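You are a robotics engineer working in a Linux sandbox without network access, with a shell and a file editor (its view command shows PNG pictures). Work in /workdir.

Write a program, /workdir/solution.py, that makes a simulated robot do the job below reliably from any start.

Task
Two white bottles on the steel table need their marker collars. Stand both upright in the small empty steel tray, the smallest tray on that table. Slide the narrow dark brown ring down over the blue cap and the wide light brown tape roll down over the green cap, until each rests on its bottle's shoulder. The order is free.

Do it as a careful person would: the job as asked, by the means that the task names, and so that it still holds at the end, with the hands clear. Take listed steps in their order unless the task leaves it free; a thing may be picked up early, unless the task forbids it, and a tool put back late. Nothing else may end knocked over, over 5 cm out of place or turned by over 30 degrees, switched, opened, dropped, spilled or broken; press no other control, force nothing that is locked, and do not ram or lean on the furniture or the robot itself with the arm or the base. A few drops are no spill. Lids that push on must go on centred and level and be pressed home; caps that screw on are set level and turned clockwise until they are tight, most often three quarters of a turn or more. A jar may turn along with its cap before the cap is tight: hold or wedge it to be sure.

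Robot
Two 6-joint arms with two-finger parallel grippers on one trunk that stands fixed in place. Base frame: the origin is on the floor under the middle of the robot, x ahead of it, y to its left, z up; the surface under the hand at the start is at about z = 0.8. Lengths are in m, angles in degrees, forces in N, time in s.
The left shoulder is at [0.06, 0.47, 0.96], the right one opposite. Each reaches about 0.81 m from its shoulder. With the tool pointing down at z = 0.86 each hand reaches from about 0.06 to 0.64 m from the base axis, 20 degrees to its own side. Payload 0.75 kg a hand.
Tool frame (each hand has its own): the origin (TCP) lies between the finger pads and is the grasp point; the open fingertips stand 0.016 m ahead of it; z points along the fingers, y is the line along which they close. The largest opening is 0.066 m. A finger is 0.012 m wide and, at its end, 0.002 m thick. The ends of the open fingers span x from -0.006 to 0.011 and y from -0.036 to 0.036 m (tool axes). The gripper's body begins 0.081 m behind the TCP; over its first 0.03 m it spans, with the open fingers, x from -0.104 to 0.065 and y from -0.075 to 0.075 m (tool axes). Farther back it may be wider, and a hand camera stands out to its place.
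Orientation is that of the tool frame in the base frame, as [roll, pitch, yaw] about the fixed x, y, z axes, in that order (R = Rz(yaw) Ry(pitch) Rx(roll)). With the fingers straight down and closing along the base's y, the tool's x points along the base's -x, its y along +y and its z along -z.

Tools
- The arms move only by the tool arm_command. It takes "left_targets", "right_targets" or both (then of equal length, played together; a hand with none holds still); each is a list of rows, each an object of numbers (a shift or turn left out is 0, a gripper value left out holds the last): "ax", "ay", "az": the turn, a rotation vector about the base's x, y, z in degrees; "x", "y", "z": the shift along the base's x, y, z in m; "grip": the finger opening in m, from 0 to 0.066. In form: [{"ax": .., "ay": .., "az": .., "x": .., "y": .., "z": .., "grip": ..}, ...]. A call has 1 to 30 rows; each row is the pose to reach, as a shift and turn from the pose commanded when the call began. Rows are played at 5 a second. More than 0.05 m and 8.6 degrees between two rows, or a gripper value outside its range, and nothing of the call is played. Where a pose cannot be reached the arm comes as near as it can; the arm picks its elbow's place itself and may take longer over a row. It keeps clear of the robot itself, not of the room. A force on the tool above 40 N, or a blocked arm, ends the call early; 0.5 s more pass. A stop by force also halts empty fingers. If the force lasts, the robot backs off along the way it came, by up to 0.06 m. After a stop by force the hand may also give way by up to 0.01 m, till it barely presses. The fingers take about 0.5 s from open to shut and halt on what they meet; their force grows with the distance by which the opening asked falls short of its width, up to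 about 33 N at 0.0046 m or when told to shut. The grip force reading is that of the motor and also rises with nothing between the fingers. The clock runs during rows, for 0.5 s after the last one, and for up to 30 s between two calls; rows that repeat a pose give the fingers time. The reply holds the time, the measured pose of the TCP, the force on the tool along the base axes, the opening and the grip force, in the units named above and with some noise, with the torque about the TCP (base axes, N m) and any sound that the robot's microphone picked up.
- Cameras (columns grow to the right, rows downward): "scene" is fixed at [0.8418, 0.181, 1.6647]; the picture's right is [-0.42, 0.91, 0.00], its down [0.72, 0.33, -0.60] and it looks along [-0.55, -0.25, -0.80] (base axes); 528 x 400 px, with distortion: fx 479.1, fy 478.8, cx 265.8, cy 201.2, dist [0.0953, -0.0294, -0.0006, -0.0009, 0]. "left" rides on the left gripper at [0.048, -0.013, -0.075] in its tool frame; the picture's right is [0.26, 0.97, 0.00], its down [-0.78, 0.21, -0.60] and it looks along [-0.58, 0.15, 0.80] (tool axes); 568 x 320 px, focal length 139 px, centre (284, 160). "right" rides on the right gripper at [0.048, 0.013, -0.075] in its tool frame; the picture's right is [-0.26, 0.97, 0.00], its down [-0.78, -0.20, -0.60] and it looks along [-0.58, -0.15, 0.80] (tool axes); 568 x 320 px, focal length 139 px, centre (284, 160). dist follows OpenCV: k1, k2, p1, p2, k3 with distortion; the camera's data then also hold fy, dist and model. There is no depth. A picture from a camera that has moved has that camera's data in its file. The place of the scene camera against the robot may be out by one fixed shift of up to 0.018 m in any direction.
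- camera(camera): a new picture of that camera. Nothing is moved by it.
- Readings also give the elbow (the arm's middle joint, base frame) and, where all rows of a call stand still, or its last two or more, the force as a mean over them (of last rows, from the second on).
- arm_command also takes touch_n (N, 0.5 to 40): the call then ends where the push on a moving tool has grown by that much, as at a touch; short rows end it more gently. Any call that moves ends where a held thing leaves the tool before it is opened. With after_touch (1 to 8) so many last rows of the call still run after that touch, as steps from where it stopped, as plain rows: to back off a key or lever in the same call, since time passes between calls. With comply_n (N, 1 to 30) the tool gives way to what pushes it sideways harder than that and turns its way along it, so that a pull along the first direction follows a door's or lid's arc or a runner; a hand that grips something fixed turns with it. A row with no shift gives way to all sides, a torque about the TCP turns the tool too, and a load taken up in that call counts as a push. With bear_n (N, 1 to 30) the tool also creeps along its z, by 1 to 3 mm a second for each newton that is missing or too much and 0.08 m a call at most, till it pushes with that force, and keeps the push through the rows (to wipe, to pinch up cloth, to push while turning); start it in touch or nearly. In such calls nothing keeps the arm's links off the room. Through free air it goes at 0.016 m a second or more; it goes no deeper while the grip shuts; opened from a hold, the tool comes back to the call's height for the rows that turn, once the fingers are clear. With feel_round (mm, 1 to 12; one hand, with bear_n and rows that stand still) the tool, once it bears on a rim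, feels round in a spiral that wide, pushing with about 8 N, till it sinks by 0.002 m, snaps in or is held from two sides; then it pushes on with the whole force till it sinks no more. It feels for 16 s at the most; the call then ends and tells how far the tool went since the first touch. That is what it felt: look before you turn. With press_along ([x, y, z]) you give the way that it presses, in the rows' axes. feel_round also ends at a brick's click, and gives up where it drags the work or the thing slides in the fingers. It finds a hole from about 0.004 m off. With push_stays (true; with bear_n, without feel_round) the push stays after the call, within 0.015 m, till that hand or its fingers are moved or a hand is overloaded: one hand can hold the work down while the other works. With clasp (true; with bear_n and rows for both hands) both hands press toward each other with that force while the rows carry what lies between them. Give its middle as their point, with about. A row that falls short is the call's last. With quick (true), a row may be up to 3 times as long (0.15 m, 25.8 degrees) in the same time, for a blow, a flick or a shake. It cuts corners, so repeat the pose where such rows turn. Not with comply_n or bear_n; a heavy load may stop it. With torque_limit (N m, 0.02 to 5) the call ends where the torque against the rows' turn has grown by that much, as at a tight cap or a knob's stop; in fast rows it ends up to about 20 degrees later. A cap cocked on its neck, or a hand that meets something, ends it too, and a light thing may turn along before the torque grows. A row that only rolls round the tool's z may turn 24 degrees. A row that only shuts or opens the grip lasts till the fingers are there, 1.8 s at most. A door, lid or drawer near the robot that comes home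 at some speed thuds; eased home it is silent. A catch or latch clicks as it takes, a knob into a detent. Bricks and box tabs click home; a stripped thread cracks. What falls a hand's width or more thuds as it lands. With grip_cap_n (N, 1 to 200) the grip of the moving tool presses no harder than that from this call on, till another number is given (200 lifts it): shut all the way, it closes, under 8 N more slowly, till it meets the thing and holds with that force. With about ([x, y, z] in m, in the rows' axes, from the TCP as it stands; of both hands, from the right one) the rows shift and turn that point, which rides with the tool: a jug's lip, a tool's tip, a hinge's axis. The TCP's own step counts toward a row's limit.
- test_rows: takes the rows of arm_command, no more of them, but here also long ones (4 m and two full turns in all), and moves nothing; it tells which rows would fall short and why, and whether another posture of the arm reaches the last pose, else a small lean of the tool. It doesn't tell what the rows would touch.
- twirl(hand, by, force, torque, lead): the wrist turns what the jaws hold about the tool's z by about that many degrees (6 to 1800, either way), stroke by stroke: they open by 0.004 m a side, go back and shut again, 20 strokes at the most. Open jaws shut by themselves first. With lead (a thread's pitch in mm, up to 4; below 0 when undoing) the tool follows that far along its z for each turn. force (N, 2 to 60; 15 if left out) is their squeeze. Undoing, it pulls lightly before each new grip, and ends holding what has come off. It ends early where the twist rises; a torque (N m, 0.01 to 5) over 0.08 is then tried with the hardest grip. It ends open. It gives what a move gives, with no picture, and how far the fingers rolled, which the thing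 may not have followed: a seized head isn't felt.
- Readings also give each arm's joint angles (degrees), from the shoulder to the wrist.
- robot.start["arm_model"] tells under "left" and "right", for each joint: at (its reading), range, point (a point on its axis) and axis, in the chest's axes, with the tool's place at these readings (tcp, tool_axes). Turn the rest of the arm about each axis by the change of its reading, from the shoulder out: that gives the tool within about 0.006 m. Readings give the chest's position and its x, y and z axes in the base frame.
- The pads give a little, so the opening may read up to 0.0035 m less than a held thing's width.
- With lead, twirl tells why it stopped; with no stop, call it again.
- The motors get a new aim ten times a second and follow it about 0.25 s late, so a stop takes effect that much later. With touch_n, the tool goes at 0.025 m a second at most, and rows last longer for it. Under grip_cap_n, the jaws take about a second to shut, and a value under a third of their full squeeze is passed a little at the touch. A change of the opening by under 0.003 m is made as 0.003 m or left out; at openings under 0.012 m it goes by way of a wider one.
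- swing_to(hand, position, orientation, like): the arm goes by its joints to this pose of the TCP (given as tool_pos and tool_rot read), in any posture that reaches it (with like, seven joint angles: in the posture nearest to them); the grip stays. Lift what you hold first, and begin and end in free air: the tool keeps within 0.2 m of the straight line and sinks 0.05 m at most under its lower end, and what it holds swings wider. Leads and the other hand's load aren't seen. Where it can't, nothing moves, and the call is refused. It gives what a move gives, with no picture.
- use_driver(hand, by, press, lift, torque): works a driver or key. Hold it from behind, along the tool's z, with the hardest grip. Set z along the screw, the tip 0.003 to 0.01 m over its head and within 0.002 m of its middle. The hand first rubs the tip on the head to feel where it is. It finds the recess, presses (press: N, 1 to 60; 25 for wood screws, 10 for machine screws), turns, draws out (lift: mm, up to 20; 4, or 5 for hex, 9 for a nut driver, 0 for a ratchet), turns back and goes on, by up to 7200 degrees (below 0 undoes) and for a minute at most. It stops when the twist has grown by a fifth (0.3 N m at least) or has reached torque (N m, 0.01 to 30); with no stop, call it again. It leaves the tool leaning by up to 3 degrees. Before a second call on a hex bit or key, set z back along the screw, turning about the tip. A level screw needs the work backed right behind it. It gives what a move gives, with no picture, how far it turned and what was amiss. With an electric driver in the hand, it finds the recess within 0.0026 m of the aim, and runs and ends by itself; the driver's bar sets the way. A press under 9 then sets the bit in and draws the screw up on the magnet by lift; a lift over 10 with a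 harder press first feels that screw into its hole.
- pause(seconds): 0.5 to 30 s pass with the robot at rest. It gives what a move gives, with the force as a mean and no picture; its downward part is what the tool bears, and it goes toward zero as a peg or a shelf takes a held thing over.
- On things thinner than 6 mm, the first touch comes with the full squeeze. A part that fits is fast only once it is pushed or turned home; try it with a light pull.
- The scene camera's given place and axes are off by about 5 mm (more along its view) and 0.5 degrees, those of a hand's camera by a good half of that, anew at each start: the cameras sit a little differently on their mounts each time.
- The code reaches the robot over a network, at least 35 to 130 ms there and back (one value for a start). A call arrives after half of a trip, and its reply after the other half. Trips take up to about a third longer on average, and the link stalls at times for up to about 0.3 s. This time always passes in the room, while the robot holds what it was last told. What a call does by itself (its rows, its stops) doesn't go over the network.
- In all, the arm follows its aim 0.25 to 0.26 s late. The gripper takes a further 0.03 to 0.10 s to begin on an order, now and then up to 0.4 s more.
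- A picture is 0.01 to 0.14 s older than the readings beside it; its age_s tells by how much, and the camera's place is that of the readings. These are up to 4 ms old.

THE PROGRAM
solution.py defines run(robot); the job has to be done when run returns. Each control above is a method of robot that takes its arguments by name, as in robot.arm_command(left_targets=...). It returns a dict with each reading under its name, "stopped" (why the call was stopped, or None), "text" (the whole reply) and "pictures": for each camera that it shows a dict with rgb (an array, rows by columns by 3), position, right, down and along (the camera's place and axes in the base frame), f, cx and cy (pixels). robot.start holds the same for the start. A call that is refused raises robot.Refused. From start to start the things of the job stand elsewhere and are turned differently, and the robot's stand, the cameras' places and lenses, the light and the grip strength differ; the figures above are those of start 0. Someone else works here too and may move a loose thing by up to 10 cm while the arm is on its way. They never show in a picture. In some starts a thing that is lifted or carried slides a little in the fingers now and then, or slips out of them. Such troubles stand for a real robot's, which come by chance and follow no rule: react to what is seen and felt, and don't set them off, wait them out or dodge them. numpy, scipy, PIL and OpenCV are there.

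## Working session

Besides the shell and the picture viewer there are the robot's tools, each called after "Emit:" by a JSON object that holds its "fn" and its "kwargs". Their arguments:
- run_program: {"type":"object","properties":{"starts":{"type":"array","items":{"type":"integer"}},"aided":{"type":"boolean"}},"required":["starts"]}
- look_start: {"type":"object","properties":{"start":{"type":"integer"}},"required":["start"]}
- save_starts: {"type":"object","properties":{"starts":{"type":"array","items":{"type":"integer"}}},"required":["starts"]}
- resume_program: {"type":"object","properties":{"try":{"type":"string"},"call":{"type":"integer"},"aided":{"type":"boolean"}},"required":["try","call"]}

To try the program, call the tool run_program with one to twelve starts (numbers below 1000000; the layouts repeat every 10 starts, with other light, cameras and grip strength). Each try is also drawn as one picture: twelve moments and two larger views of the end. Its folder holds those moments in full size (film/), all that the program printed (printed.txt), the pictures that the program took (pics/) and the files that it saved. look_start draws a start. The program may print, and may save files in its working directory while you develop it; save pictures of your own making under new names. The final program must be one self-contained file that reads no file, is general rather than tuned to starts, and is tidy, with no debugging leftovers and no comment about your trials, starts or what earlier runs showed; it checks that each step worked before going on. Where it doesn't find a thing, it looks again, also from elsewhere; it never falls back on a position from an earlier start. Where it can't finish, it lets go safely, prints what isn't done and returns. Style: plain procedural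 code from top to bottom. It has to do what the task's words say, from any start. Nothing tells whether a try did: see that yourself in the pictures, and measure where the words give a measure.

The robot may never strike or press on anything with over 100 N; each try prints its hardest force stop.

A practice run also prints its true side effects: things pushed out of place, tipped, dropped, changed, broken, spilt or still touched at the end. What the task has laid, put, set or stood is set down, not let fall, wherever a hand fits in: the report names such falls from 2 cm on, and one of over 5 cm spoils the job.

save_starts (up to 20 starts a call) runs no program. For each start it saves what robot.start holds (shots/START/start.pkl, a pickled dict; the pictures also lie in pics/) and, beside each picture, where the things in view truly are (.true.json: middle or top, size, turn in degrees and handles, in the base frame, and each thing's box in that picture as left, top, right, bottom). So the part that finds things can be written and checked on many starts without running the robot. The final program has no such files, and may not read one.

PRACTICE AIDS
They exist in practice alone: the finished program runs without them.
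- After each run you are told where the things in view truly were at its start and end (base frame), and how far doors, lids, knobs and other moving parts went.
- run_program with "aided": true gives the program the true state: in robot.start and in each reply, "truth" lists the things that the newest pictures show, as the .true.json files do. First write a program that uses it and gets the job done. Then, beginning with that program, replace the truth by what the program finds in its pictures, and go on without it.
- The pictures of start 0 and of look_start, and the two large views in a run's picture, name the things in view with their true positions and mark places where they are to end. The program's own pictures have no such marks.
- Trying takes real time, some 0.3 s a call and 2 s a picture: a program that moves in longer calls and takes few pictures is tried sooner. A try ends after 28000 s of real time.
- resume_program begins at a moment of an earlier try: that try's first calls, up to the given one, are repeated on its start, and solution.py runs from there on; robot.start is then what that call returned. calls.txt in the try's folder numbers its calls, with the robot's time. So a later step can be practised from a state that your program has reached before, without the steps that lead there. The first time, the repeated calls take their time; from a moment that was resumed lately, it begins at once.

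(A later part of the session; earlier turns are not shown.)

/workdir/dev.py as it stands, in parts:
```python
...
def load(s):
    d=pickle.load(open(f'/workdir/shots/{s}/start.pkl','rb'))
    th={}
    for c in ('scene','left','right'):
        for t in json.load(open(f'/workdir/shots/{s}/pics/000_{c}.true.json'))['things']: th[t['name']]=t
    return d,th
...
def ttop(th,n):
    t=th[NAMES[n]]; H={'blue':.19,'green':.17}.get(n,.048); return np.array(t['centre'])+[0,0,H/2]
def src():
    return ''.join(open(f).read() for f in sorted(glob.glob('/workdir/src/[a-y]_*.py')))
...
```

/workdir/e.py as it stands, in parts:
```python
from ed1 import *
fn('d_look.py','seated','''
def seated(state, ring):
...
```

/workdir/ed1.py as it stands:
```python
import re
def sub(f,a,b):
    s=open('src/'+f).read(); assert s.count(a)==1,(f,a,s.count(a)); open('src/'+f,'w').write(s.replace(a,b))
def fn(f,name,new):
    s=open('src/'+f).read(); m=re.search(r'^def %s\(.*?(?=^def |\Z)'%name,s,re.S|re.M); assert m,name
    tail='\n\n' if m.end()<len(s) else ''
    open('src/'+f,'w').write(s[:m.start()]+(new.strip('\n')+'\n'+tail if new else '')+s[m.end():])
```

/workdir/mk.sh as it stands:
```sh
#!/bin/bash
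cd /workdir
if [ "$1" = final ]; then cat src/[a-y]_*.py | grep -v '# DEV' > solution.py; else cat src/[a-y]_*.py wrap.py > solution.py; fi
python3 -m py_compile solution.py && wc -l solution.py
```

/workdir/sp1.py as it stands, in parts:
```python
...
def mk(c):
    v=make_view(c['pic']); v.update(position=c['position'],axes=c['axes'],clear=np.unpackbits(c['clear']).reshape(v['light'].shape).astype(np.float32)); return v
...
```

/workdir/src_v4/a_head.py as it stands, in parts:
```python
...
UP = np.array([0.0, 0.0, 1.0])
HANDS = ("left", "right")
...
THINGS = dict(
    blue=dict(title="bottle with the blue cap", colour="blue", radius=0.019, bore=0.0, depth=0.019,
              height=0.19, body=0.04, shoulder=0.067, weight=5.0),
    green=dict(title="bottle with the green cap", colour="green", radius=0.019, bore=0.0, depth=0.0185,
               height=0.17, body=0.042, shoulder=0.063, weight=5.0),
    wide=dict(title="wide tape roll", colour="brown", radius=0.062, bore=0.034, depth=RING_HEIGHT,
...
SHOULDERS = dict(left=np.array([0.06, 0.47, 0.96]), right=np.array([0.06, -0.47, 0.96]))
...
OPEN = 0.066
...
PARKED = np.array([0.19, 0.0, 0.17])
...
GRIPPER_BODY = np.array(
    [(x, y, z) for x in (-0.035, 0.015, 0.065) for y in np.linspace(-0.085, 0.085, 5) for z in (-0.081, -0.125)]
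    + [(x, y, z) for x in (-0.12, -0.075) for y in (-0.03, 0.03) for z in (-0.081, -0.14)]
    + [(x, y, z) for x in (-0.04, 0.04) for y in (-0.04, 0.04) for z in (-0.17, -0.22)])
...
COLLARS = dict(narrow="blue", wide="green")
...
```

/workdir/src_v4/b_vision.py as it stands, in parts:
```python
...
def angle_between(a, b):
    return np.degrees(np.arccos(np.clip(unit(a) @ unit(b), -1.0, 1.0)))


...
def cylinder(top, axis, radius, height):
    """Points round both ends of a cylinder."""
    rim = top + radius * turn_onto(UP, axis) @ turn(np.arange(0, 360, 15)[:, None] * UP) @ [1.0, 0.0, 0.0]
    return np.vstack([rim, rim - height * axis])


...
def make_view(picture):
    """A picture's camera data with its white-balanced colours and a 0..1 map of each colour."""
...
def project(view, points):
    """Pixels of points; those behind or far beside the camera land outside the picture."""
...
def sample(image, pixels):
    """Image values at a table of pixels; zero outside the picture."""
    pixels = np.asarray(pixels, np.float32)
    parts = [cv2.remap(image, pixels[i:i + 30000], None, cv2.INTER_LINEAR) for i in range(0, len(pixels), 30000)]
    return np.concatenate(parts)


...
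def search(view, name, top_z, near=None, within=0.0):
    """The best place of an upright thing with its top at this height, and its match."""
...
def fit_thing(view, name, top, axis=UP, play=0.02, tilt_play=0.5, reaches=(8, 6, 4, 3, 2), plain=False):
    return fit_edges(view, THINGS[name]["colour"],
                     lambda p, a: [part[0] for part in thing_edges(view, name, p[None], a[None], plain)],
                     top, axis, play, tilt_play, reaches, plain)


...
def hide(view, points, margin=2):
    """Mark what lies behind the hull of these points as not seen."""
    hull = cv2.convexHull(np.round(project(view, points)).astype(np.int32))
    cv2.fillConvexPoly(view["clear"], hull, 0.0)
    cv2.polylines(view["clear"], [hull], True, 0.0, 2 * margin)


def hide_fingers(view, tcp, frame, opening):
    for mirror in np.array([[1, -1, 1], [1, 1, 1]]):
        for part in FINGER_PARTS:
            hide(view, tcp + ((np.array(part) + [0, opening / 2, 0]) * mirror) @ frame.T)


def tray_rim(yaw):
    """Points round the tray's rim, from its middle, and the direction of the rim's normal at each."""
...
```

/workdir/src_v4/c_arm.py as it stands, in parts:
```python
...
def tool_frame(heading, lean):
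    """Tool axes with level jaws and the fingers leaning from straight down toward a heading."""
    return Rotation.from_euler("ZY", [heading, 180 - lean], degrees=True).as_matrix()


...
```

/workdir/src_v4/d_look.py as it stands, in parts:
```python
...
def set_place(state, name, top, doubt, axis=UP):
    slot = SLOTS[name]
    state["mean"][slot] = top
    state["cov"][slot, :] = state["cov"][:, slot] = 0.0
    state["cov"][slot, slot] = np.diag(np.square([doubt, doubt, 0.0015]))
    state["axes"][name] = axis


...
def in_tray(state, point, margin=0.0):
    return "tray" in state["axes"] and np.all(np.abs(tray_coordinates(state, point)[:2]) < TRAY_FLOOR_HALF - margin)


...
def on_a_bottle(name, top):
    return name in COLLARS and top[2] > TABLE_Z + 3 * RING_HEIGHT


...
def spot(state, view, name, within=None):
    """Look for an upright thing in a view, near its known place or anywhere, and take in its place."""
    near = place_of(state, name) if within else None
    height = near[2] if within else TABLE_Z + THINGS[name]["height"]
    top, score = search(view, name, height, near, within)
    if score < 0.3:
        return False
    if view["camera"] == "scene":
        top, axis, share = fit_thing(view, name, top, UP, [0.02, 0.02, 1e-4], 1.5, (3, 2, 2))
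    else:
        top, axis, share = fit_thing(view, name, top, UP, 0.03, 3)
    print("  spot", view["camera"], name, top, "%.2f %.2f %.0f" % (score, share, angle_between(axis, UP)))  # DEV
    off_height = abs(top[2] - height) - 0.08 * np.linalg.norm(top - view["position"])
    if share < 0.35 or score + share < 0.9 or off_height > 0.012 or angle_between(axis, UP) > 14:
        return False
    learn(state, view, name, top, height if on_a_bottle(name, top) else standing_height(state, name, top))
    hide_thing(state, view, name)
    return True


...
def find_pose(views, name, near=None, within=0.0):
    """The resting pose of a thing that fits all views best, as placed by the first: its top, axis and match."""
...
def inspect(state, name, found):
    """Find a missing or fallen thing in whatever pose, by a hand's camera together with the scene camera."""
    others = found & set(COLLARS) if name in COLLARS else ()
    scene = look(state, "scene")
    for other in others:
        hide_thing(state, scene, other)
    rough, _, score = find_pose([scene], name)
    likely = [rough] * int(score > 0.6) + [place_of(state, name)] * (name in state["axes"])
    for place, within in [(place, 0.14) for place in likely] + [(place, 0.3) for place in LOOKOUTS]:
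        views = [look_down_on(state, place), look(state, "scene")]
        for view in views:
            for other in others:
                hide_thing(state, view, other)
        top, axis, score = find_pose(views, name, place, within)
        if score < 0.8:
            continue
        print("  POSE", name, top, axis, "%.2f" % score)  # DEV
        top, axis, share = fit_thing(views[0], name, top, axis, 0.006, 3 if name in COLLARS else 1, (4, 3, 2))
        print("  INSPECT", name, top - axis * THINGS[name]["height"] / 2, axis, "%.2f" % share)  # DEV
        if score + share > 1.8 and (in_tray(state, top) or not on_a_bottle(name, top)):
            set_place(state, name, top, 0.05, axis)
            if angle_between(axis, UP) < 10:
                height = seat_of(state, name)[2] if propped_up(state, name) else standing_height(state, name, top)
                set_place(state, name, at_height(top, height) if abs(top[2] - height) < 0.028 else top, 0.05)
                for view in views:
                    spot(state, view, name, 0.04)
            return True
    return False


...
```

View /workdir/v/z.png

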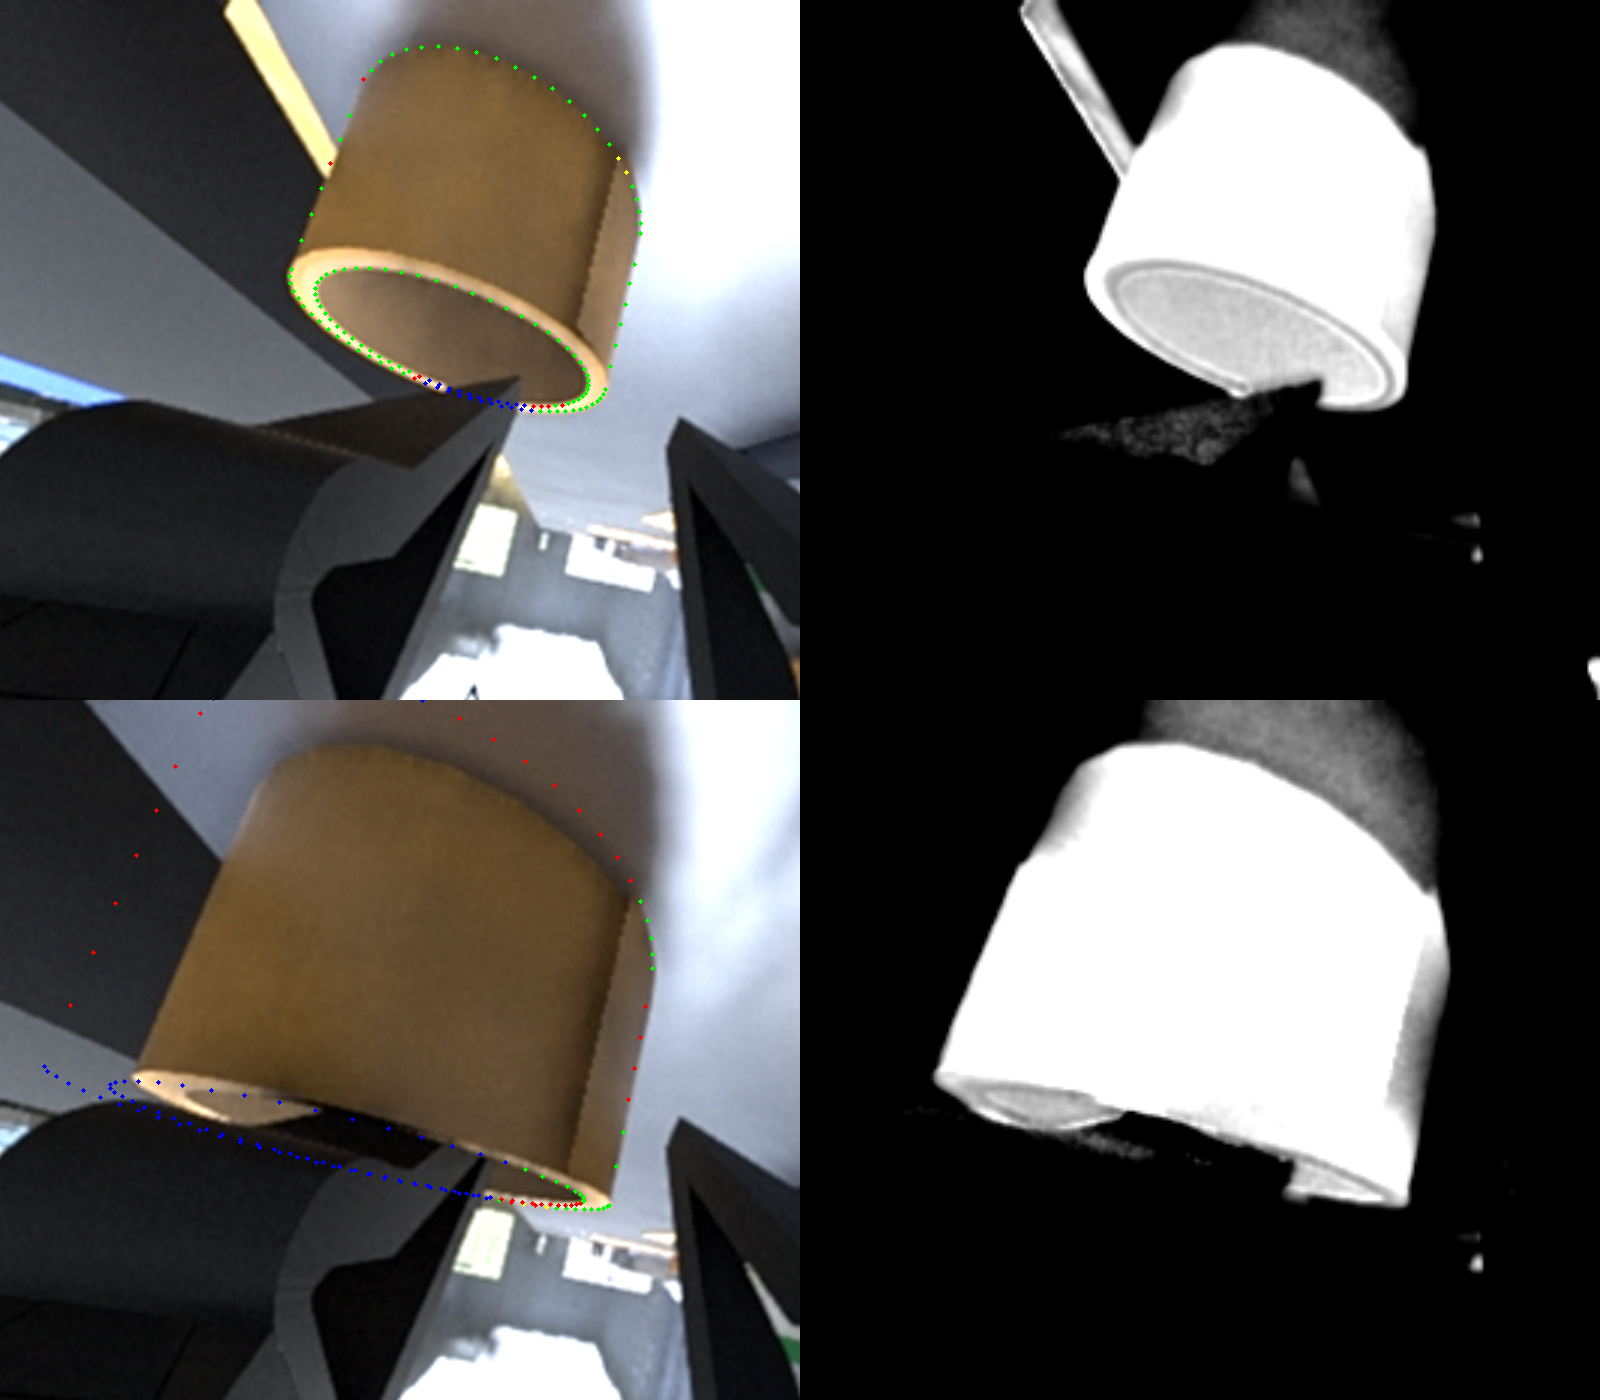

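```bash
cd /workdir && export OMP_NUM_THREADS=1 OPENBLAS_NUM_THREADS=1 && cat > sp2.py <<'E'
from sp1 import *
R=[]
for f in sorted(glob.glob('spots/*.pkl')):
    for c in pickle.load(open(f,'rb')):
        v=mk(c); n=c['name']; top,score=search(v,n,c['near'][2],c['near'],c['within'])
        if score<0.3: print(f,c['i'],n,c['within'],'low score %.2f'%score); continue
        fits=[fit_thing(v,n,t,UP,0.03,3,re) for re in ((8,6,4,3,2),(16,12,8,6,4,3,2)) for t in (top,c['near'])]
        R.append((f[6:-4],c['i'],n,c['within'],score,fits,c['near']))
pickle.dump(R,open('sp2.pkl','wb'))
for n in THINGS:
    for w in (0.05,0.025,0.015):
        a=[r for r in R if r[2]==n and r[3]==w]; s=np.array([[f[2] for f in r[5]] for r in a])
        print(n,w,len(a),'score min %.2f'%min(r[4] for r in a),' | '.join(' '.join('%.2f'%x for x in np.percentile(s[:,k].max(axis=1),[0,5,50])) for k in ([0],[0,1],[2],[2,3],[0,3],[0,1,2,3])))
for r in R:
    b=max(r[5],key=lambda f:f[2])
    if np.linalg.norm(b[0]-r[5][0][0])>0.003: print(r[:4],'%.2f'%r[4],' | '.join('%.2f %s'%(f[2],np.round((f[0]-r[6])*1000)) for f in r[5]))
E
time python3 sp2.py
```

```text
spots/018_start67.pkl 77 narrow 0.025 low score 0.15
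spots/019_start66.pkl 53 wide 0.025 low score 0.28
spots/019_start73.pkl 55 wide 0.025 low score 0.19
spots/031_start63.pkl 53 wide 0.025 low score 0.25
spots/031_start73.pkl 90 wide 0.025 low score 0.14
blue 0.05 70 score min 0.96 0.97 0.97 1.00 | 0.97 0.97 1.00 | 0.96 0.97 1.00 | 0.97 0.97 1.00 | 0.97 0.97 1.00 | 0.97 0.97 1.00
blue 0.025 70 score min 0.76 0.89 0.92 0.97 | 0.89 0.92 0.97 | 0.89 0.92 0.97 | 0.89 0.92 0.97 | 0.89 0.92 0.97 | 0.89 0.92 0.97
blue 0.015 71 score min 0.56 0.54 0.68 0.91 | 0.54 0.68 0.91 | 0.53 0.69 0.91 | 0.53 0.69 0.91 | 0.54 0.69 0.91 | 0.54 0.70 0.91
green 0.05 72 score min 0.98 0.96 0.97 1.00 | 0.96 0.97 1.00 | 0.96 0.97 1.00 | 0.96 0.97 1.00 | 0.96 0.97 1.00 | 0.96 0.97 1.00
green 0.025 70 score min 0.98 0.95 0.96 0.99 | 0.96 0.97 0.99 | 0.96 0.96 0.99 | 0.96 0.96 0.99 | 0.96 0.97 0.99 | 0.96 0.97 0.99
green 0.015 70 score min 0.98 0.64 0.87 0.99 | 0.64 0.87 0.99 | 0.62 0.87 0.99 | 0.66 0.88 0.99 | 0.66 0.88 0.99 | 0.66 0.88 0.99
wide 0.05 71 score min 0.58 0.51 0.59 0.80 | 0.54 0.60 0.80 | 0.51 0.55 0.80 | 0.51 0.58 0.80 | 0.52 0.60 0.80 | 0.54 0.60 0.80
wide 0.025 67 score min 0.40 0.10 0.55 0.72 | 0.10 0.56 0.72 | 0.52 0.56 0.72 | 0.52 0.58 0.73 | 0.11 0.55 0.73 | 0.52 0.58 0.73
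wide 0.015 67 score min 0.44 0.49 0.55 0.66 | 0.49 0.57 0.66 | 0.46 0.55 0.66 | 0.47 0.55 0.66 | 0.49 0.57 0.66 | 0.49 0.57 0.67
narrow 0.05 59 score min 0.72 0.71 0.72 0.82 | 0.71 0.73 0.83 | 0.70 0.72 0.82 | 0.71 0.72 0.83 | 0.71 0.72 0.83 | 0.71 0.73 0.83
narrow 0.025 59 score min 0.40 0.11 0.18 0.90 | 0.11 0.18 0.91 | 0.10 0.48 0.91 | 0.10 0.48 0.91 | 0.11 0.21 0.91 | 0.11 0.48 0.91
narrow 0.015 58 score min 0.53 0.36 0.47 0.79 | 0.49 0.56 0.80 | 0.47 0.56 0.80 | 0.47 0.57 0.80 | 0.49 0.56 0.80 | 0.49 0.57 0.81
('017_start45', 75, 'wide', 0.015) 0.84 0.63 [ 4.  2. -2.] | 0.62 [ 2. -1.  2.] | 0.64 [ 2. -1.  2.] | 0.62 [ 2. -1.  2.]
('017_start46', 55, 'wide', 0.015) 0.81 0.62 [ 3.  2. -1.] | 0.66 [ 2. -1.  1.] | 0.59 [-1. -3.  2.] | 0.60 [-1. -3.  2.]
('018_start55', 77, 'narrow', 0.025) 0.53 0.13 [ 7. 23. -5.] | 0.12 [ 7.  2. -5.] | 0.51 [20. 63.  9.] | 0.21 [ -9. -43. -18.]
('018_start60', 55, 'wide', 0.015) 0.83 0.69 [ 2.  3. -1.] | 0.71 [-1. -1.  1.] | 0.70 [-1. -1.  1.] | 0.71 [-1. -1.  1.]
('018_start61', 14, 'green', 0.015) 0.98 0.64 [-1.  3. -0.] | 0.61 [-1.  3. -0.] | 0.62 [-1.  3. -0.] | 0.66 [-2. -0. -0.]
('018_start67', 55, 'wide', 0.015) 0.86 0.54 [ 2.  2. -2.] | 0.60 [-1.  2. -0.] | 0.60 [-1.  2. -0.] | 0.59 [-1.  2. -0.]
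('019_start65', 78, 'narrow', 0.025) 0.46 0.19 [  7. -14.  -4.] | 0.08 [5. 3. 0.] | 0.18 [  7. -12.  -4.] | 0.21 [ 6. -6. -3.]
('019_start75', 55, 'wide', 0.015) 0.89 0.62 [ 3.  1. -0.] | 0.61 [ 1. -1.  2.] | 0.64 [ 1. -1.  2.] | 0.62 [ 1. -1.  2.]
('031_start766', 53, 'wide', 0.025) 0.40 0.10 [ 9. 24. -7.] | 0.08 [-5.  3. -0.] | 0.94 [29. 52.  2.] | 0.11 [-11.   1. -13.]
('033_start8666', 80, 'narrow', 0.015) 0.60 0.39 [-1.  9.  3.] | 0.59 [-0.  1.  1.] | 0.58 [-0.  1.  1.] | 0.59 [-0.  1.  1.]
('033_start8666', 82, 'narrow', 0.015) 0.66 0.36 [1. 7. 1.] | 0.59 [ 1. -2. -1.] | 0.54 [ 1. -2. -1.] | 0.59 [ 1. -2. -1.]
('033_start8666', 84, 'narrow', 0.015) 0.58 0.36 [1. 4. 0.] | 0.56 [ 2. -2. -1.] | 0.56 [ 2. -2. -1.] | 0.54 [ 2. -2. -1.]
real	1m36.033s
user	1m34.336s
sys	0m0.744s
```

```bash
cd /workdir && export OMP_NUM_THREADS=1 OPENBLAS_NUM_THREADS=1 && cat > an24.py <<'E'
import sys
from dev import *
exec(src())
out={}
for pat in sys.argv[1:]:
  for d in sorted(glob.glob(pat)):
    for c in pickle.load(open(d+'/poses.pkl','rb')):
        if len(c['views'])>1 or c['name'] not in COLLARS: continue
        w=c['views'][0]; v=make_view(w['pic']); v.update(position=w['position'],axes=w['axes'],clear=np.unpackbits(w['clear']).reshape(v['light'].shape).astype(np.float32))
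        t,a,s=find_pose([v],c['name'])
        out.setdefault((c['name'],t is not None and bool(np.linalg.norm(t-c['true'][:3])<0.15)),[]).append(round(float(s),2))
for k in out: print(k,sorted(out[k]))
E
timeout 550 python3 an24.py 'runs/028_*' 'runs/03[013]_*'
```

```text
('wide', True) [1.17, 1.27, 1.52, 1.54, 1.6, 1.6, 1.64, 1.7, 1.79, 1.79, 1.84, 1.85, 1.85, 1.85, 1.86, 1.86, 1.87, 1.87, 1.88, 1.9]
('narrow', True) [1.12, 1.7]
('narrow', False) [0.65, 0.65, 0.66, 0.66, 0.67, 0.7]
```

Emit:
{"fn": "save_starts", "kwargs": {"starts": [20000,20001,20002,20003,20004,20005,20006,20007,20008,20009,20010,20011,20012,20013,20014,20015,20016,20017,20018,20019]}}

```text
shots/20000: start.pkl, pics/000_scene.true.json, pics/000_right.true.json, pics/000_left.true.json
shots/20001: start.pkl, pics/000_scene.true.json, pics/000_right.true.json, pics/000_left.true.json
shots/20002: start.pkl, pics/000_scene.true.json, pics/000_right.true.json, pics/000_left.true.json
shots/20003: start.pkl, pics/000_scene.true.json, pics/000_right.true.json, pics/000_left.true.json
shots/20004: start.pkl, pics/000_scene.true.json, pics/000_right.true.json, pics/000_left.true.json
shots/20005: start.pkl, pics/000_scene.true.json, pics/000_right.true.json, pics/000_left.true.json
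shots/20006: start.pkl, pics/000_scene.true.json, pics/000_right.true.json, pics/000_left.true.json
shots/20007: start.pkl, pics/000_scene.true.json, pics/000_right.true.json, pics/000_left.true.json
shots/20008: start.pkl, pics/000_scene.true.json, pics/000_right.true.json, pics/000_left.true.json
shots/20009: start.pkl, pics/000_scene.true.json, pics/000_right.true.json, pics/000_left.true.json
shots/20010: start.pkl, pics/000_scene.true.json, pics/000_right.true.json, pics/000_left.true.json
shots/20011: start.pkl, pics/000_scene.true.json, pics/000_right.true.json, pics/000_left.true.json
shots/20012: start.pkl, pics/000_scene.true.json, pics/000_right.true.json, pics/000_left.true.json
shots/20013: start.pkl, pics/000_scene.true.json, pics/000_right.true.json, pics/000_left.true.json
shots/20014: start.pkl, pics/000_scene.true.json, pics/000_right.true.json, pics/000_left.true.json
shots/20015: start.pkl, pics/000_scene.true.json, pics/000_right.true.json, pics/000_left.true.json
shots/20016: start.pkl, pics/000_scene.true.json, pics/000_right.true.json, pics/000_left.true.json
shots/20017: start.pkl, pics/000_scene.true.json, pics/000_right.true.json, pics/000_left.true.json
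shots/20018: start.pkl, pics/000_scene.true.json, pics/000_right.true.json, pics/000_left.true.json
shots/20019: start.pkl, pics/000_scene.true.json, pics/000_right.true.json, pics/000_left.true.json
```

```bash
cd /workdir && cat > e_sp.py <<'E'
from ed1 import *
f='d_look.py'
sub(f,'''        top, axis, share = fit_thing(view, name, top, UP, 0.03, 3)
''','''        fits = [fit_thing(view, name, guess, UP, 0.03, 3) for guess in (top, near)]
        top, axis, share = max(fits, key=lambda fit: fit[2])
''')
sub(f,'int(score > 0.6)','int(score > 0.9)')
sub(f,'''        if score + share > 1.8 and (in_tray(state, top) or not on_a_bottle(name, top)):
            set_place(state, name, top, 0.05, axis)
            if angle_between(axis, UP) < 10:
''','''        standing = angle_between(axis, UP) < 10
        if score + share > (1.8 if standing else 2.1) and (in_tray(state, top) or not on_a_bottle(name, top)):
            set_place(state, name, top, 0.05, axis)
            if standing:
''')
E
python3 e_sp.py && ./mk.sh && grep -n "spot(state\|(spot if" src/*.py | cut -c1-150
```

```text
1315 solution.py
src/d_look.py:102:def spot(state, view, name, within=None):
src/d_look.py:222:                    spot(state, view, name, 0.04)
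src/d_look.py:235:        if spot(state, view, name, 0.03 if known else None):
src/f_job.py:47:            if not (spot if upright(state, name) else follow)(state, look(state, hand), name, within):
src/f_job.py:116:    if not spot(state, look(state, hand), name, 0.03):
src/f_job.py:147:        if not spot(state, look_at_held(state, hand), COLLARS[name], 0.05):
src/f_job.py:148:            spot(state, look(state, "scene"), COLLARS[name], 0.12)
```

Emit:
{"fn": "save_starts", "kwargs": {"starts": [120,121,122,123,124,125,126,127,128,129,130,131,132,133,134,135,136,137,138,139]}}

```text
shots/120: start.pkl, pics/000_scene.true.json, pics/000_right.true.json, pics/000_left.true.json
shots/121: start.pkl, pics/000_scene.true.json, pics/000_right.true.json, pics/000_left.true.json
shots/122: start.pkl, pics/000_scene.true.json, pics/000_right.true.json, pics/000_left.true.json
shots/123: start.pkl, pics/000_scene.true.json, pics/000_right.true.json, pics/000_left.true.json
shots/124: start.pkl, pics/000_scene.true.json, pics/000_right.true.json, pics/000_left.true.json
shots/125: start.pkl, pics/000_scene.true.json, pics/000_right.true.json, pics/000_left.true.json
shots/126: start.pkl, pics/000_scene.true.json, pics/000_right.true.json, pics/000_left.true.json
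shots/127: start.pkl, pics/000_scene.true.json, pics/000_right.true.json, pics/000_left.true.json
shots/128: start.pkl, pics/000_scene.true.json, pics/000_right.true.json, pics/000_left.true.json
shots/129: start.pkl, pics/000_scene.true.json, pics/000_right.true.json, pics/000_left.true.json
shots/130: start.pkl, pics/000_scene.true.json, pics/000_right.true.json, pics/000_left.true.json
shots/131: start.pkl, pics/000_scene.true.json, pics/000_right.true.json, pics/000_left.true.json
shots/132: start.pkl, pics/000_scene.true.json, pics/000_right.true.json, pics/000_left.true.json
shots/133: start.pkl, pics/000_scene.true.json, pics/000_right.true.json, pics/000_left.true.json
shots/134: start.pkl, pics/000_scene.true.json, pics/000_right.true.json, pics/000_left.true.json
shots/135: start.pkl, pics/000_scene.true.json, pics/000_right.true.json, pics/000_left.true.json
shots/136: start.pkl, pics/000_scene.true.json, pics/000_right.true.json, pics/000_left.true.json
shots/137: start.pkl, pics/000_scene.true.json, pics/000_right.true.json, pics/000_left.true.json
shots/138: start.pkl, pics/000_scene.true.json, pics/000_right.true.json, pics/000_left.true.json
shots/139: start.pkl, pics/000_scene.true.json, pics/000_right.true.json, pics/000_left.true.json
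```

Emit:
{"fn": "save_starts", "kwargs": {"starts": [140,141,142,143,144,145,146,147,148,149,150,151,152,153,154,155,156,157,158,159]}}

```text
shots/140: start.pkl, pics/000_scene.true.json, pics/000_right.true.json, pics/000_left.true.json
shots/141: start.pkl, pics/000_scene.true.json, pics/000_right.true.json, pics/000_left.true.json
shots/142: start.pkl, pics/000_scene.true.json, pics/000_right.true.json, pics/000_left.true.json
shots/143: start.pkl, pics/000_scene.true.json, pics/000_right.true.json, pics/000_left.true.json
shots/144: start.pkl, pics/000_scene.true.json, pics/000_right.true.json, pics/000_left.true.json
shots/145: start.pkl, pics/000_scene.true.json, pics/000_right.true.json, pics/000_left.true.json
shots/146: start.pkl, pics/000_scene.true.json, pics/000_right.true.json, pics/000_left.true.json
shots/147: start.pkl, pics/000_scene.true.json, pics/000_right.true.json, pics/000_left.true.json
shots/148: start.pkl, pics/000_scene.true.json, pics/000_right.true.json, pics/000_left.true.json
shots/149: start.pkl, pics/000_scene.true.json, pics/000_right.true.json, pics/000_left.true.json
shots/150: start.pkl, pics/000_scene.true.json, pics/000_right.true.json, pics/000_left.true.json
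shots/151: start.pkl, pics/000_scene.true.json, pics/000_right.true.json, pics/000_left.true.json
shots/152: start.pkl, pics/000_scene.true.json, pics/000_right.true.json, pics/000_left.true.json
shots/153: start.pkl, pics/000_scene.true.json, pics/000_right.true.json, pics/000_left.true.json
shots/154: start.pkl, pics/000_scene.true.json, pics/000_right.true.json, pics/000_left.true.json
shots/155: start.pkl, pics/000_scene.true.json, pics/000_right.true.json, pics/000_left.true.json
shots/156: start.pkl, pics/000_scene.true.json, pics/000_right.true.json, pics/000_left.true.json
shots/157: start.pkl, pics/000_scene.true.json, pics/000_right.true.json, pics/000_left.true.json
shots/158: start.pkl, pics/000_scene.true.json, pics/000_right.true.json, pics/000_left.true.json
shots/159: start.pkl, pics/000_scene.true.json, pics/000_right.true.json, pics/000_left.true.json
```

Emit:
{"fn": "save_starts", "kwargs": {"starts": [160,161,162,163,164,165,166,167,168,169,170,171,172,173,174,175,176,177,178,6444]}}

```text
shots/160: start.pkl, pics/000_scene.true.json, pics/000_right.true.json, pics/000_left.true.json
shots/161: start.pkl, pics/000_scene.true.json, pics/000_right.true.json, pics/000_left.true.json
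shots/162: start.pkl, pics/000_scene.true.json, pics/000_right.true.json, pics/000_left.true.json
shots/163: start.pkl, pics/000_scene.true.json, pics/000_right.true.json, pics/000_left.true.json
shots/164: start.pkl, pics/000_scene.true.json, pics/000_right.true.json, pics/000_left.true.json
shots/165: start.pkl, pics/000_scene.true.json, pics/000_right.true.json, pics/000_left.true.json
shots/166: start.pkl, pics/000_scene.true.json, pics/000_right.true.json, pics/000_left.true.json
shots/167: start.pkl, pics/000_scene.true.json, pics/000_right.true.json, pics/000_left.true.json
shots/168: start.pkl, pics/000_scene.true.json, pics/000_right.true.json, pics/000_left.true.json
shots/169: start.pkl, pics/000_scene.true.json, pics/000_right.true.json, pics/000_left.true.json
shots/170: start.pkl, pics/000_scene.true.json, pics/000_right.true.json, pics/000_left.true.json
shots/171: start.pkl, pics/000_scene.true.json, pics/000_right.true.json, pics/000_left.true.json
shots/172: start.pkl, pics/000_scene.true.json, pics/000_right.true.json, pics/000_left.true.json
shots/173: start.pkl, pics/000_scene.true.json, pics/000_right.true.json, pics/000_left.true.json
shots/174: start.pkl, pics/000_scene.true.json, pics/000_right.true.json, pics/000_left.true.json
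shots/175: start.pkl, pics/000_scene.true.json, pics/000_right.true.json, pics/000_left.true.json
shots/176: start.pkl, pics/000_scene.true.json, pics/000_right.true.json, pics/000_left.true.json
shots/177: start.pkl, pics/000_scene.true.json, pics/000_right.true.json, pics/000_left.true.json
shots/178: start.pkl, pics/000_scene.true.json, pics/000_right.true.json, pics/000_left.true.json
shots/6444: start.pkl, pics/000_scene.true.json, pics/000_right.true.json, pics/000_left.true.json
```

```bash
cd /workdir && export OMP_NUM_THREADS=1 OPENBLAS_NUM_THREADS=1 && cat > an25.py <<'E'
from dev import *
exec(src())
S=sorted(int(s) for s in os.listdir('shots')); lay={}
for s in S: lay.setdefault(s%10,{}).update(load(s)[1])
rows=[]
for s in S:
    d,_=load(s); th=lay[s%10]; v=make_view(d['pictures']['scene']); F=tool_frame(0,0)
    for h in HANDS:
        t=SHOULDERS[h]+PARKED; hide(v,t+GRIPPER_BODY@F.T); hide_fingers(v,t,F,OPEN)
    vis=[sample(v['clear'],project(v,cylinder(ttop(th,n),UP,THINGS[n]['radius']*.8,THINGS[n]['depth']))[None]).mean() for n in THINGS]
    t=th['steel freezing tray']; p=tray_rim(t['yaw'])[0]+t['centre'][:2]
    vis.append(sample(v['clear'],project(v,np.c_[p,np.full(len(p),.842)])[None]).mean())
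    vis.append(sample(v['clear'],project(v,np.array(t['centre'])+[[-.036,y,.16] for y in (-.1,-.05,.05,.1)])[None]).mean())
    a=v['axes'][2]; rows.append((s,vis,np.degrees(np.arctan2(-a[1],-a[0])),np.degrees(np.arcsin(-a[2])),v['focal'][0]/np.linalg.norm(v['position']-t['centre']),[d['pictures'][c]['rgb'].mean() for c in ('scene','left','right')]))
f=lambda r:'%d vis %s az %.0f el %.0f px/m %.0f light %s'%(r[0],np.round(r[1],1),r[2],r[3],r[4],np.round(r[5]))
for r in sorted(rows,key=lambda r:min(r[1]))[:16]: print(f(r))
N=[r for r in rows if r[0]>100]
for nm,k in (('az',lambda r:r[2]),('el',lambda r:r[3]),('scale',lambda r:r[4]),('scene light',lambda r:r[5][0]),('hand light',lambda r:r[5][1]+r[5][2])):
    a=sorted(N,key=k); print(nm,[(r[0],round(k(r))) for r in a[:3]+a[-3:]],'old range',round(min(k(r) for r in rows if r[0]<100)),round(max(k(r) for r in rows if r[0]<100)))
E
python3 an25.py
```

```text
128 vis [1. 0. 1. 1. 1. 1.] az -159 el 57 px/m 333 light [133. 130. 104.]
6444 vis [1. 1. 1. 0. 1. 1.] az 79 el 43 px/m 382 light [116. 106. 100.]
20005 vis [0.  1.  0.2 0.  0.6 1. ] az 86 el 36 px/m 421 light [113.  83.  90.]
45 vis [1.  1.  1.  1.  0.7 1. ] az 14 el 46 px/m 533 light [ 99.  97. 106.]
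30 vis [1.  1.  1.  1.  0.8 1. ] az 13 el 45 px/m 573 light [91. 93. 95.]
51 vis [1.  1.  1.  1.  0.8 1. ] az 39 el 47 px/m 470 light [121. 107.  99.]
1 vis [1.  1.  1.  1.  0.8 1. ] az 35 el 52 px/m 445 light [125.  98. 111.]
144 vis [1.  1.  1.  1.  0.8 1. ] az 44 el 48 px/m 477 light [112.  94.  90.]
123 vis [1.  1.  1.  1.  0.8 1. ] az 45 el 36 px/m 525 light [111.  94.  88.]
4 vis [1.  1.  1.  1.  0.8 1. ] az 42 el 48 px/m 460 light [117. 111.  89.]
13 vis [1.  1.  1.  1.  0.8 1. ] az 40 el 34 px/m 528 light [113. 101. 105.]
154 vis [1.  1.  1.  1.  0.8 1. ] az 45 el 45 px/m 473 light [103.  94.  99.]
141 vis [1.  1.  1.  1.  0.8 1. ] az 46 el 39 px/m 489 light [125. 138. 115.]
20003 vis [1.  1.  1.  1.  0.8 1. ] az 33 el 35 px/m 527 light [82. 96. 95.]
5 vis [1.  1.  1.  1.  0.8 1. ] az 48 el 46 px/m 468 light [105.  87.  97.]
163 vis [1.  1.  1.  1.  0.8 1. ] az 42 el 31 px/m 537 light [ 99. 102.  84.]
az [(128, -159), (171, -98), (20001, -85), (6444, 79), (20005, 86), (145, 90)] old range -79 97
el [(20002, 27), (158, 29), (133, 30), (20013, 56), (128, 57), (20017, 57)] old range 29 56
scale [(153, 308), (132, 326), (172, 326), (165, 529), (163, 537), (133, 540)] old range 282 573
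scene light [(20003, 82), (176, 86), (131, 87), (126, 134), (156, 136), (152, 140)] old range 86 154
hand light [(142, 172), (20005, 173), (159, 173), (175, 250), (158, 252), (141, 253)] old range 163 256
```

Emit:
{"fn": "run_program", "kwargs": {"starts": [128,20005,171,20001,145,20002,20003,141], "aided": true}}

```text
start 128: the program ran to its end; ended at 115 s after 103 calls; force stops 0; side effects: none; picture: runs/038_start128/film.png
truly, at the start (base frame, m): saline bottle middle [0.381, 0.052, 0.895], turned 102.0 degrees; steel tray top [0.506, -0.175, 0.804], turned -93.0 degrees; nearly spent tape roll middle [0.263, -0.079, 0.824], turned 102.0 degrees; peptone bottle middle [0.373, -0.474, 0.885], turned 147.0 degrees; spare tape roll middle [0.3, -0.27, 0.824], turned -90.0 degrees; steel freezing tray middle [0.506, -0.175, 0.821], turned -93.0 degrees; steel cup middle [0.607, 0.211, 0.851], turned 5.0 degrees
truly, at the end (base frame, m): saline bottle middle [0.469, -0.103, 0.899], turned 70.0 degrees; nearly spent tape roll middle [0.469, -0.103, 0.967], turned 69.0 degrees; peptone bottle middle [0.469, -0.231, 0.889], turned 175.0 degrees; spare tape roll middle [0.47, -0.231, 0.954], turned -82.0 degrees
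truly, parts that move: third carton front flap turns from 90 (shut) to 0 (open) degrees: 0 at the start, 0 to 0 on the way, 0 at the end; third carton left flap turns from 90 (shut) to 0 (open) degrees: -0 at the start, -0 to -0 on the way, -0 at the end

start 20005: the program ran to its end; ended at 229 s after 148 calls; force stops 0; side effects: none; picture: runs/038_start20005/film.png
truly, at the start (base frame, m): saline bottle middle [0.294, 0.22, 0.895], turned 80.0 degrees; steel tray top [0.5, -0.071, 0.804], turned -90.0 degrees; nearly spent tape roll middle [0.284, 0.043, 0.824], turned 105.0 degrees; peptone bottle middle [0.416, -0.315, 0.885], turned 111.0 degrees; spare tape roll middle [0.269, -0.213, 0.824], turned 102.0 degrees; steel freezing tray middle [0.5, -0.071, 0.821], turned -90.0 degrees
truly, at the end (base frame, m): saline bottle middle [0.462, -0.012, 0.899], turned 49.0 degrees; nearly spent tape roll middle [0.462, -0.01, 0.967], turned 145.0 degrees; peptone bottle middle [0.461, -0.139, 0.889], turned 125.0 degrees; spare tape roll middle [0.462, -0.139, 0.954], turned 77.0 degrees
truly, parts that move: third carton front flap turns from 90 (shut) to 0 (open) degrees: 0 at the start, 0 to 0 on the way, 0 at the end; third carton lid turns from 90 (shut) to 0 (open) degrees: -0 at the start, -0 to -0 on the way, -0 at the end; third carton left flap turns from 90 (shut) to 0 (open) degrees: -0 at the start, -0 to -0 on the way, -0 at the end

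start 171: the program ran to its end; ended at 167 s after 138 calls; force stops 0; side effects: none; picture: runs/038_start171/film.png
truly, at the start (base frame, m): saline bottle middle [0.414, 0.379, 0.895], turned -87.0 degrees; steel tray top [0.536, 0.136, 0.804], turned 100.0 degrees; nearly spent tape roll middle [0.253, 0.389, 0.824], turned 84.0 degrees; peptone bottle middle [0.39, -0.173, 0.885], turned -79.0 degrees; spare tape roll middle [0.269, 0.083, 0.824], turned 100.0 degrees; steel cup middle [0.607, 0.484, 0.851], turned 5.0 degrees
truly, at the end (base frame, m): saline bottle middle [0.49, 0.195, 0.899], turned -104.0 degrees; nearly spent tape roll middle [0.491, 0.196, 0.967], turned 99.0 degrees; peptone bottle middle [0.512, 0.059, 0.889], turned -31.0 degrees; spare tape roll middle [0.512, 0.06, 0.954], turned -165.0 degrees
truly, parts that move: third carton left flap turns from 90 (shut) to 0 (open) degrees: -0 at the start, -0 to -0 on the way, -0 at the end
#14 r t=13 n=5 [0.3909, -0.172, 1.0386] F9 w 0.0 stopped in row 5 (right hand): the held thing left the tool;
TROUBLE green it slipped out of the fingers

start 20001: the program ran to its end; ended at 231 s after 174 calls; force stops 0; side effects: none; picture: runs/038_start20001/film.png
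truly, at the start (base frame, m): saline bottle middle [0.414, 0.379, 0.895], turned -87.0 degrees; steel tray top [0.536, 0.136, 0.804], turned 100.0 degrees; nearly spent tape roll middle [0.253, 0.389, 0.824], turned 84.0 degrees; peptone bottle middle [0.39, -0.173, 0.885], turned -79.0 degrees; spare tape roll middle [0.269, 0.083, 0.824], turned 100.0 degrees
truly, at the end (base frame, m): saline bottle middle [0.485, 0.194, 0.899], turned -108.0 degrees; nearly spent tape roll middle [0.486, 0.196, 0.967], turned 120.0 degrees; peptone bottle middle [0.511, 0.052, 0.889], turned -33.0 degrees; spare tape roll middle [0.511, 0.053, 0.954], turned -165.0 degrees
truly, parts that move: third carton left flap turns from 90 (shut) to 0 (open) degrees: -0 at the start, -0 to -0 on the way, -0 at the end
#14 r t=15 n=5 [0.3913, -0.172, 1.043] F8 w 0.0 stopped in row 5 (right hand): the held thing left the tool; t
TROUBLE green it slipped out of the fingers
#75 l t=88 n=4 [0.4121, 0.3782, 1.0569] F3 w 0.0 stopped in row 4 (left hand): the held thing left the tool; t
TROUBLE blue it slipped out of the fingers
#114 l t=140 n=12 [0.2383, 0.1205, 0.9304] F1 w 0.0 stopped in row 5 (left hand): the held thing left the tool
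TROUBLE wide it slipped out of the fingers

start 145: the program ran to its end; ended at 120 s after 98 calls; force stops 0; side effects: none; picture: runs/038_start145/film.png
truly, at the start (base frame, m): saline bottle middle [0.294, 0.22, 0.895], turned 80.0 degrees; steel tray top [0.5, -0.071, 0.804], turned -90.0 degrees; nearly spent tape roll middle [0.284, 0.043, 0.824], turned 105.0 degrees; peptone bottle middle [0.416, -0.315, 0.885], turned 111.0 degrees; spare tape roll middle [0.269, -0.213, 0.824], turned 102.0 degrees; steel cup middle [0.607, 0.27, 0.851], turned 5.0 degrees; steel freezing tray middle [0.5, -0.071, 0.821], turned -90.0 degrees
truly, at the end (base frame, m): saline bottle middle [0.47, 0.005, 0.899], turned 110.0 degrees; nearly spent tape roll middle [0.471, 0.006, 0.967], turned 146.0 degrees; peptone bottle middle [0.459, -0.138, 0.889], turned 124.0 degrees; spare tape roll middle [0.46, -0.137, 0.954], turned 77.0 degrees
truly, parts that move: third carton left flap turns from 90 (shut) to 0 (open) degrees: -0 at the start, -0 to -0 on the way, -0 at the end; third carton front flap turns from 90 (shut) to 0 (open) degrees: 0 at the start, 0 to 0 on the way, 0 at the end

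start 20002: the program ran to its end; ended at 176 s after 137 calls; force stops 0; side effects: none; picture: runs/038_start20002/film.png
truly, at the start (base frame, m): saline bottle middle [0.526, 0.084, 0.895], turned -88.0 degrees; steel tray top [0.611, -0.17, 0.804], turned -91.0 degrees; nearly spent tape roll middle [0.302, -0.12, 0.824], turned -158.0 degrees; peptone bottle middle [0.492, -0.535, 0.885], turned 68.0 degrees; spare tape roll middle [0.317, -0.446, 0.824], turned -74.0 degrees
truly, at the end (base frame, m): saline bottle middle [0.575, -0.098, 0.899], turned -134.0 degrees; steel tray top [0.611, -0.17, 0.804], turned -91.0 degrees; nearly spent tape roll middle [0.569, -0.102, 0.967], turned 120.0 degrees; peptone bottle middle [0.563, -0.231, 0.889], turned 106.0 degrees; spare tape roll middle [0.563, -0.232, 0.954], turned -52.0 degrees
truly, parts that move: third carton front flap turns from 90 (shut) to 0 (open) degrees: 0 at the start, 0 to 0 on the way, 0 at the end; third carton lid turns from 90 (shut) to 0 (open) degrees: -0 at the start, -0 to -0 on the way, -0 at the end; third carton left flap turns from 90 (shut) to 0 (open) degrees: -0 at the start, -0 to -0 on the way, -0 at the end
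TROUBLE wide it is no longer where it was

start 20003: the program ran to its end; ended at 128 s after 98 calls; force stops 0; side effects: none; picture: runs/038_start20003/film.png
truly, at the start (base frame, m): saline bottle middle [0.314, 0.367, 0.895], turned 6.0 degrees; steel tray top [0.528, 0.05, 0.804], turned 79.0 degrees; nearly spent tape roll middle [0.275, 0.165, 0.824], turned -49.0 degrees; peptone bottle middle [0.465, -0.266, 0.885], turned -12.0 degrees; spare tape roll middle [0.262, -0.059, 0.824], turned 9.0 degrees; steel freezing tray middle [0.528, 0.05, 0.821], turned 79.0 degrees
truly, at the end (base frame, m): saline bottle middle [0.507, 0.135, 0.899], turned 36.0 degrees; steel tray top [0.528, 0.05, 0.804], turned 79.0 degrees; nearly spent tape roll middle [0.507, 0.136, 0.967], turned -2.0 degrees; peptone bottle middle [0.479, -0.002, 0.889], turned 25.0 degrees; spare tape roll middle [0.481, -0.003, 0.954], turned -29.0 degrees; steel cup middle [0.607, 0.462, 0.851], turned 5.0 degrees
truly, parts that move: third carton left flap turns from 90 (shut) to 0 (open) degrees: -0 at the start, -0 to -0 on the way, -0 at the end; third carton front flap turns from 90 (shut) to 0 (open) degrees: 0 at the start, 0 to 0 on the way, 0 at the end

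start 141: the program ran to its end; ended at 167 s after 136 calls; force stops 0; side effects: none; picture: runs/038_start141/film.png
truly, at the start (base frame, m): saline bottle middle [0.414, 0.379, 0.895], turned -87.0 degrees; steel tray top [0.536, 0.136, 0.804], turned 100.0 degrees; nearly spent tape roll middle [0.253, 0.389, 0.824], turned 84.0 degrees; peptone bottle middle [0.39, -0.173, 0.885], turned -79.0 degrees; spare tape roll middle [0.269, 0.083, 0.824], turned 100.0 degrees; steel freezing tray middle [0.536, 0.136, 0.821], turned 100.0 degrees
truly, at the end (base frame, m): saline bottle middle [0.486, 0.197, 0.899], turned -106.0 degrees; steel tray top [0.536, 0.136, 0.804], turned 100.0 degrees; nearly spent tape roll middle [0.486, 0.199, 0.967], turned 93.0 degrees; peptone bottle middle [0.519, 0.064, 0.889], turned -35.0 degrees; spare tape roll middle [0.518, 0.064, 0.954], turned -162.0 degrees
truly, parts that move: third carton left flap turns from 90 (shut) to 0 (open) degrees: -0 at the start, -0 to -0 on the way, -0 at the end; second carton right flap turns from 90 (shut) to 0 (open) degrees: -0 at the start, -0 to -0 on the way, -0 at the end
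TROUBLE narrow it is no longer where it was
```

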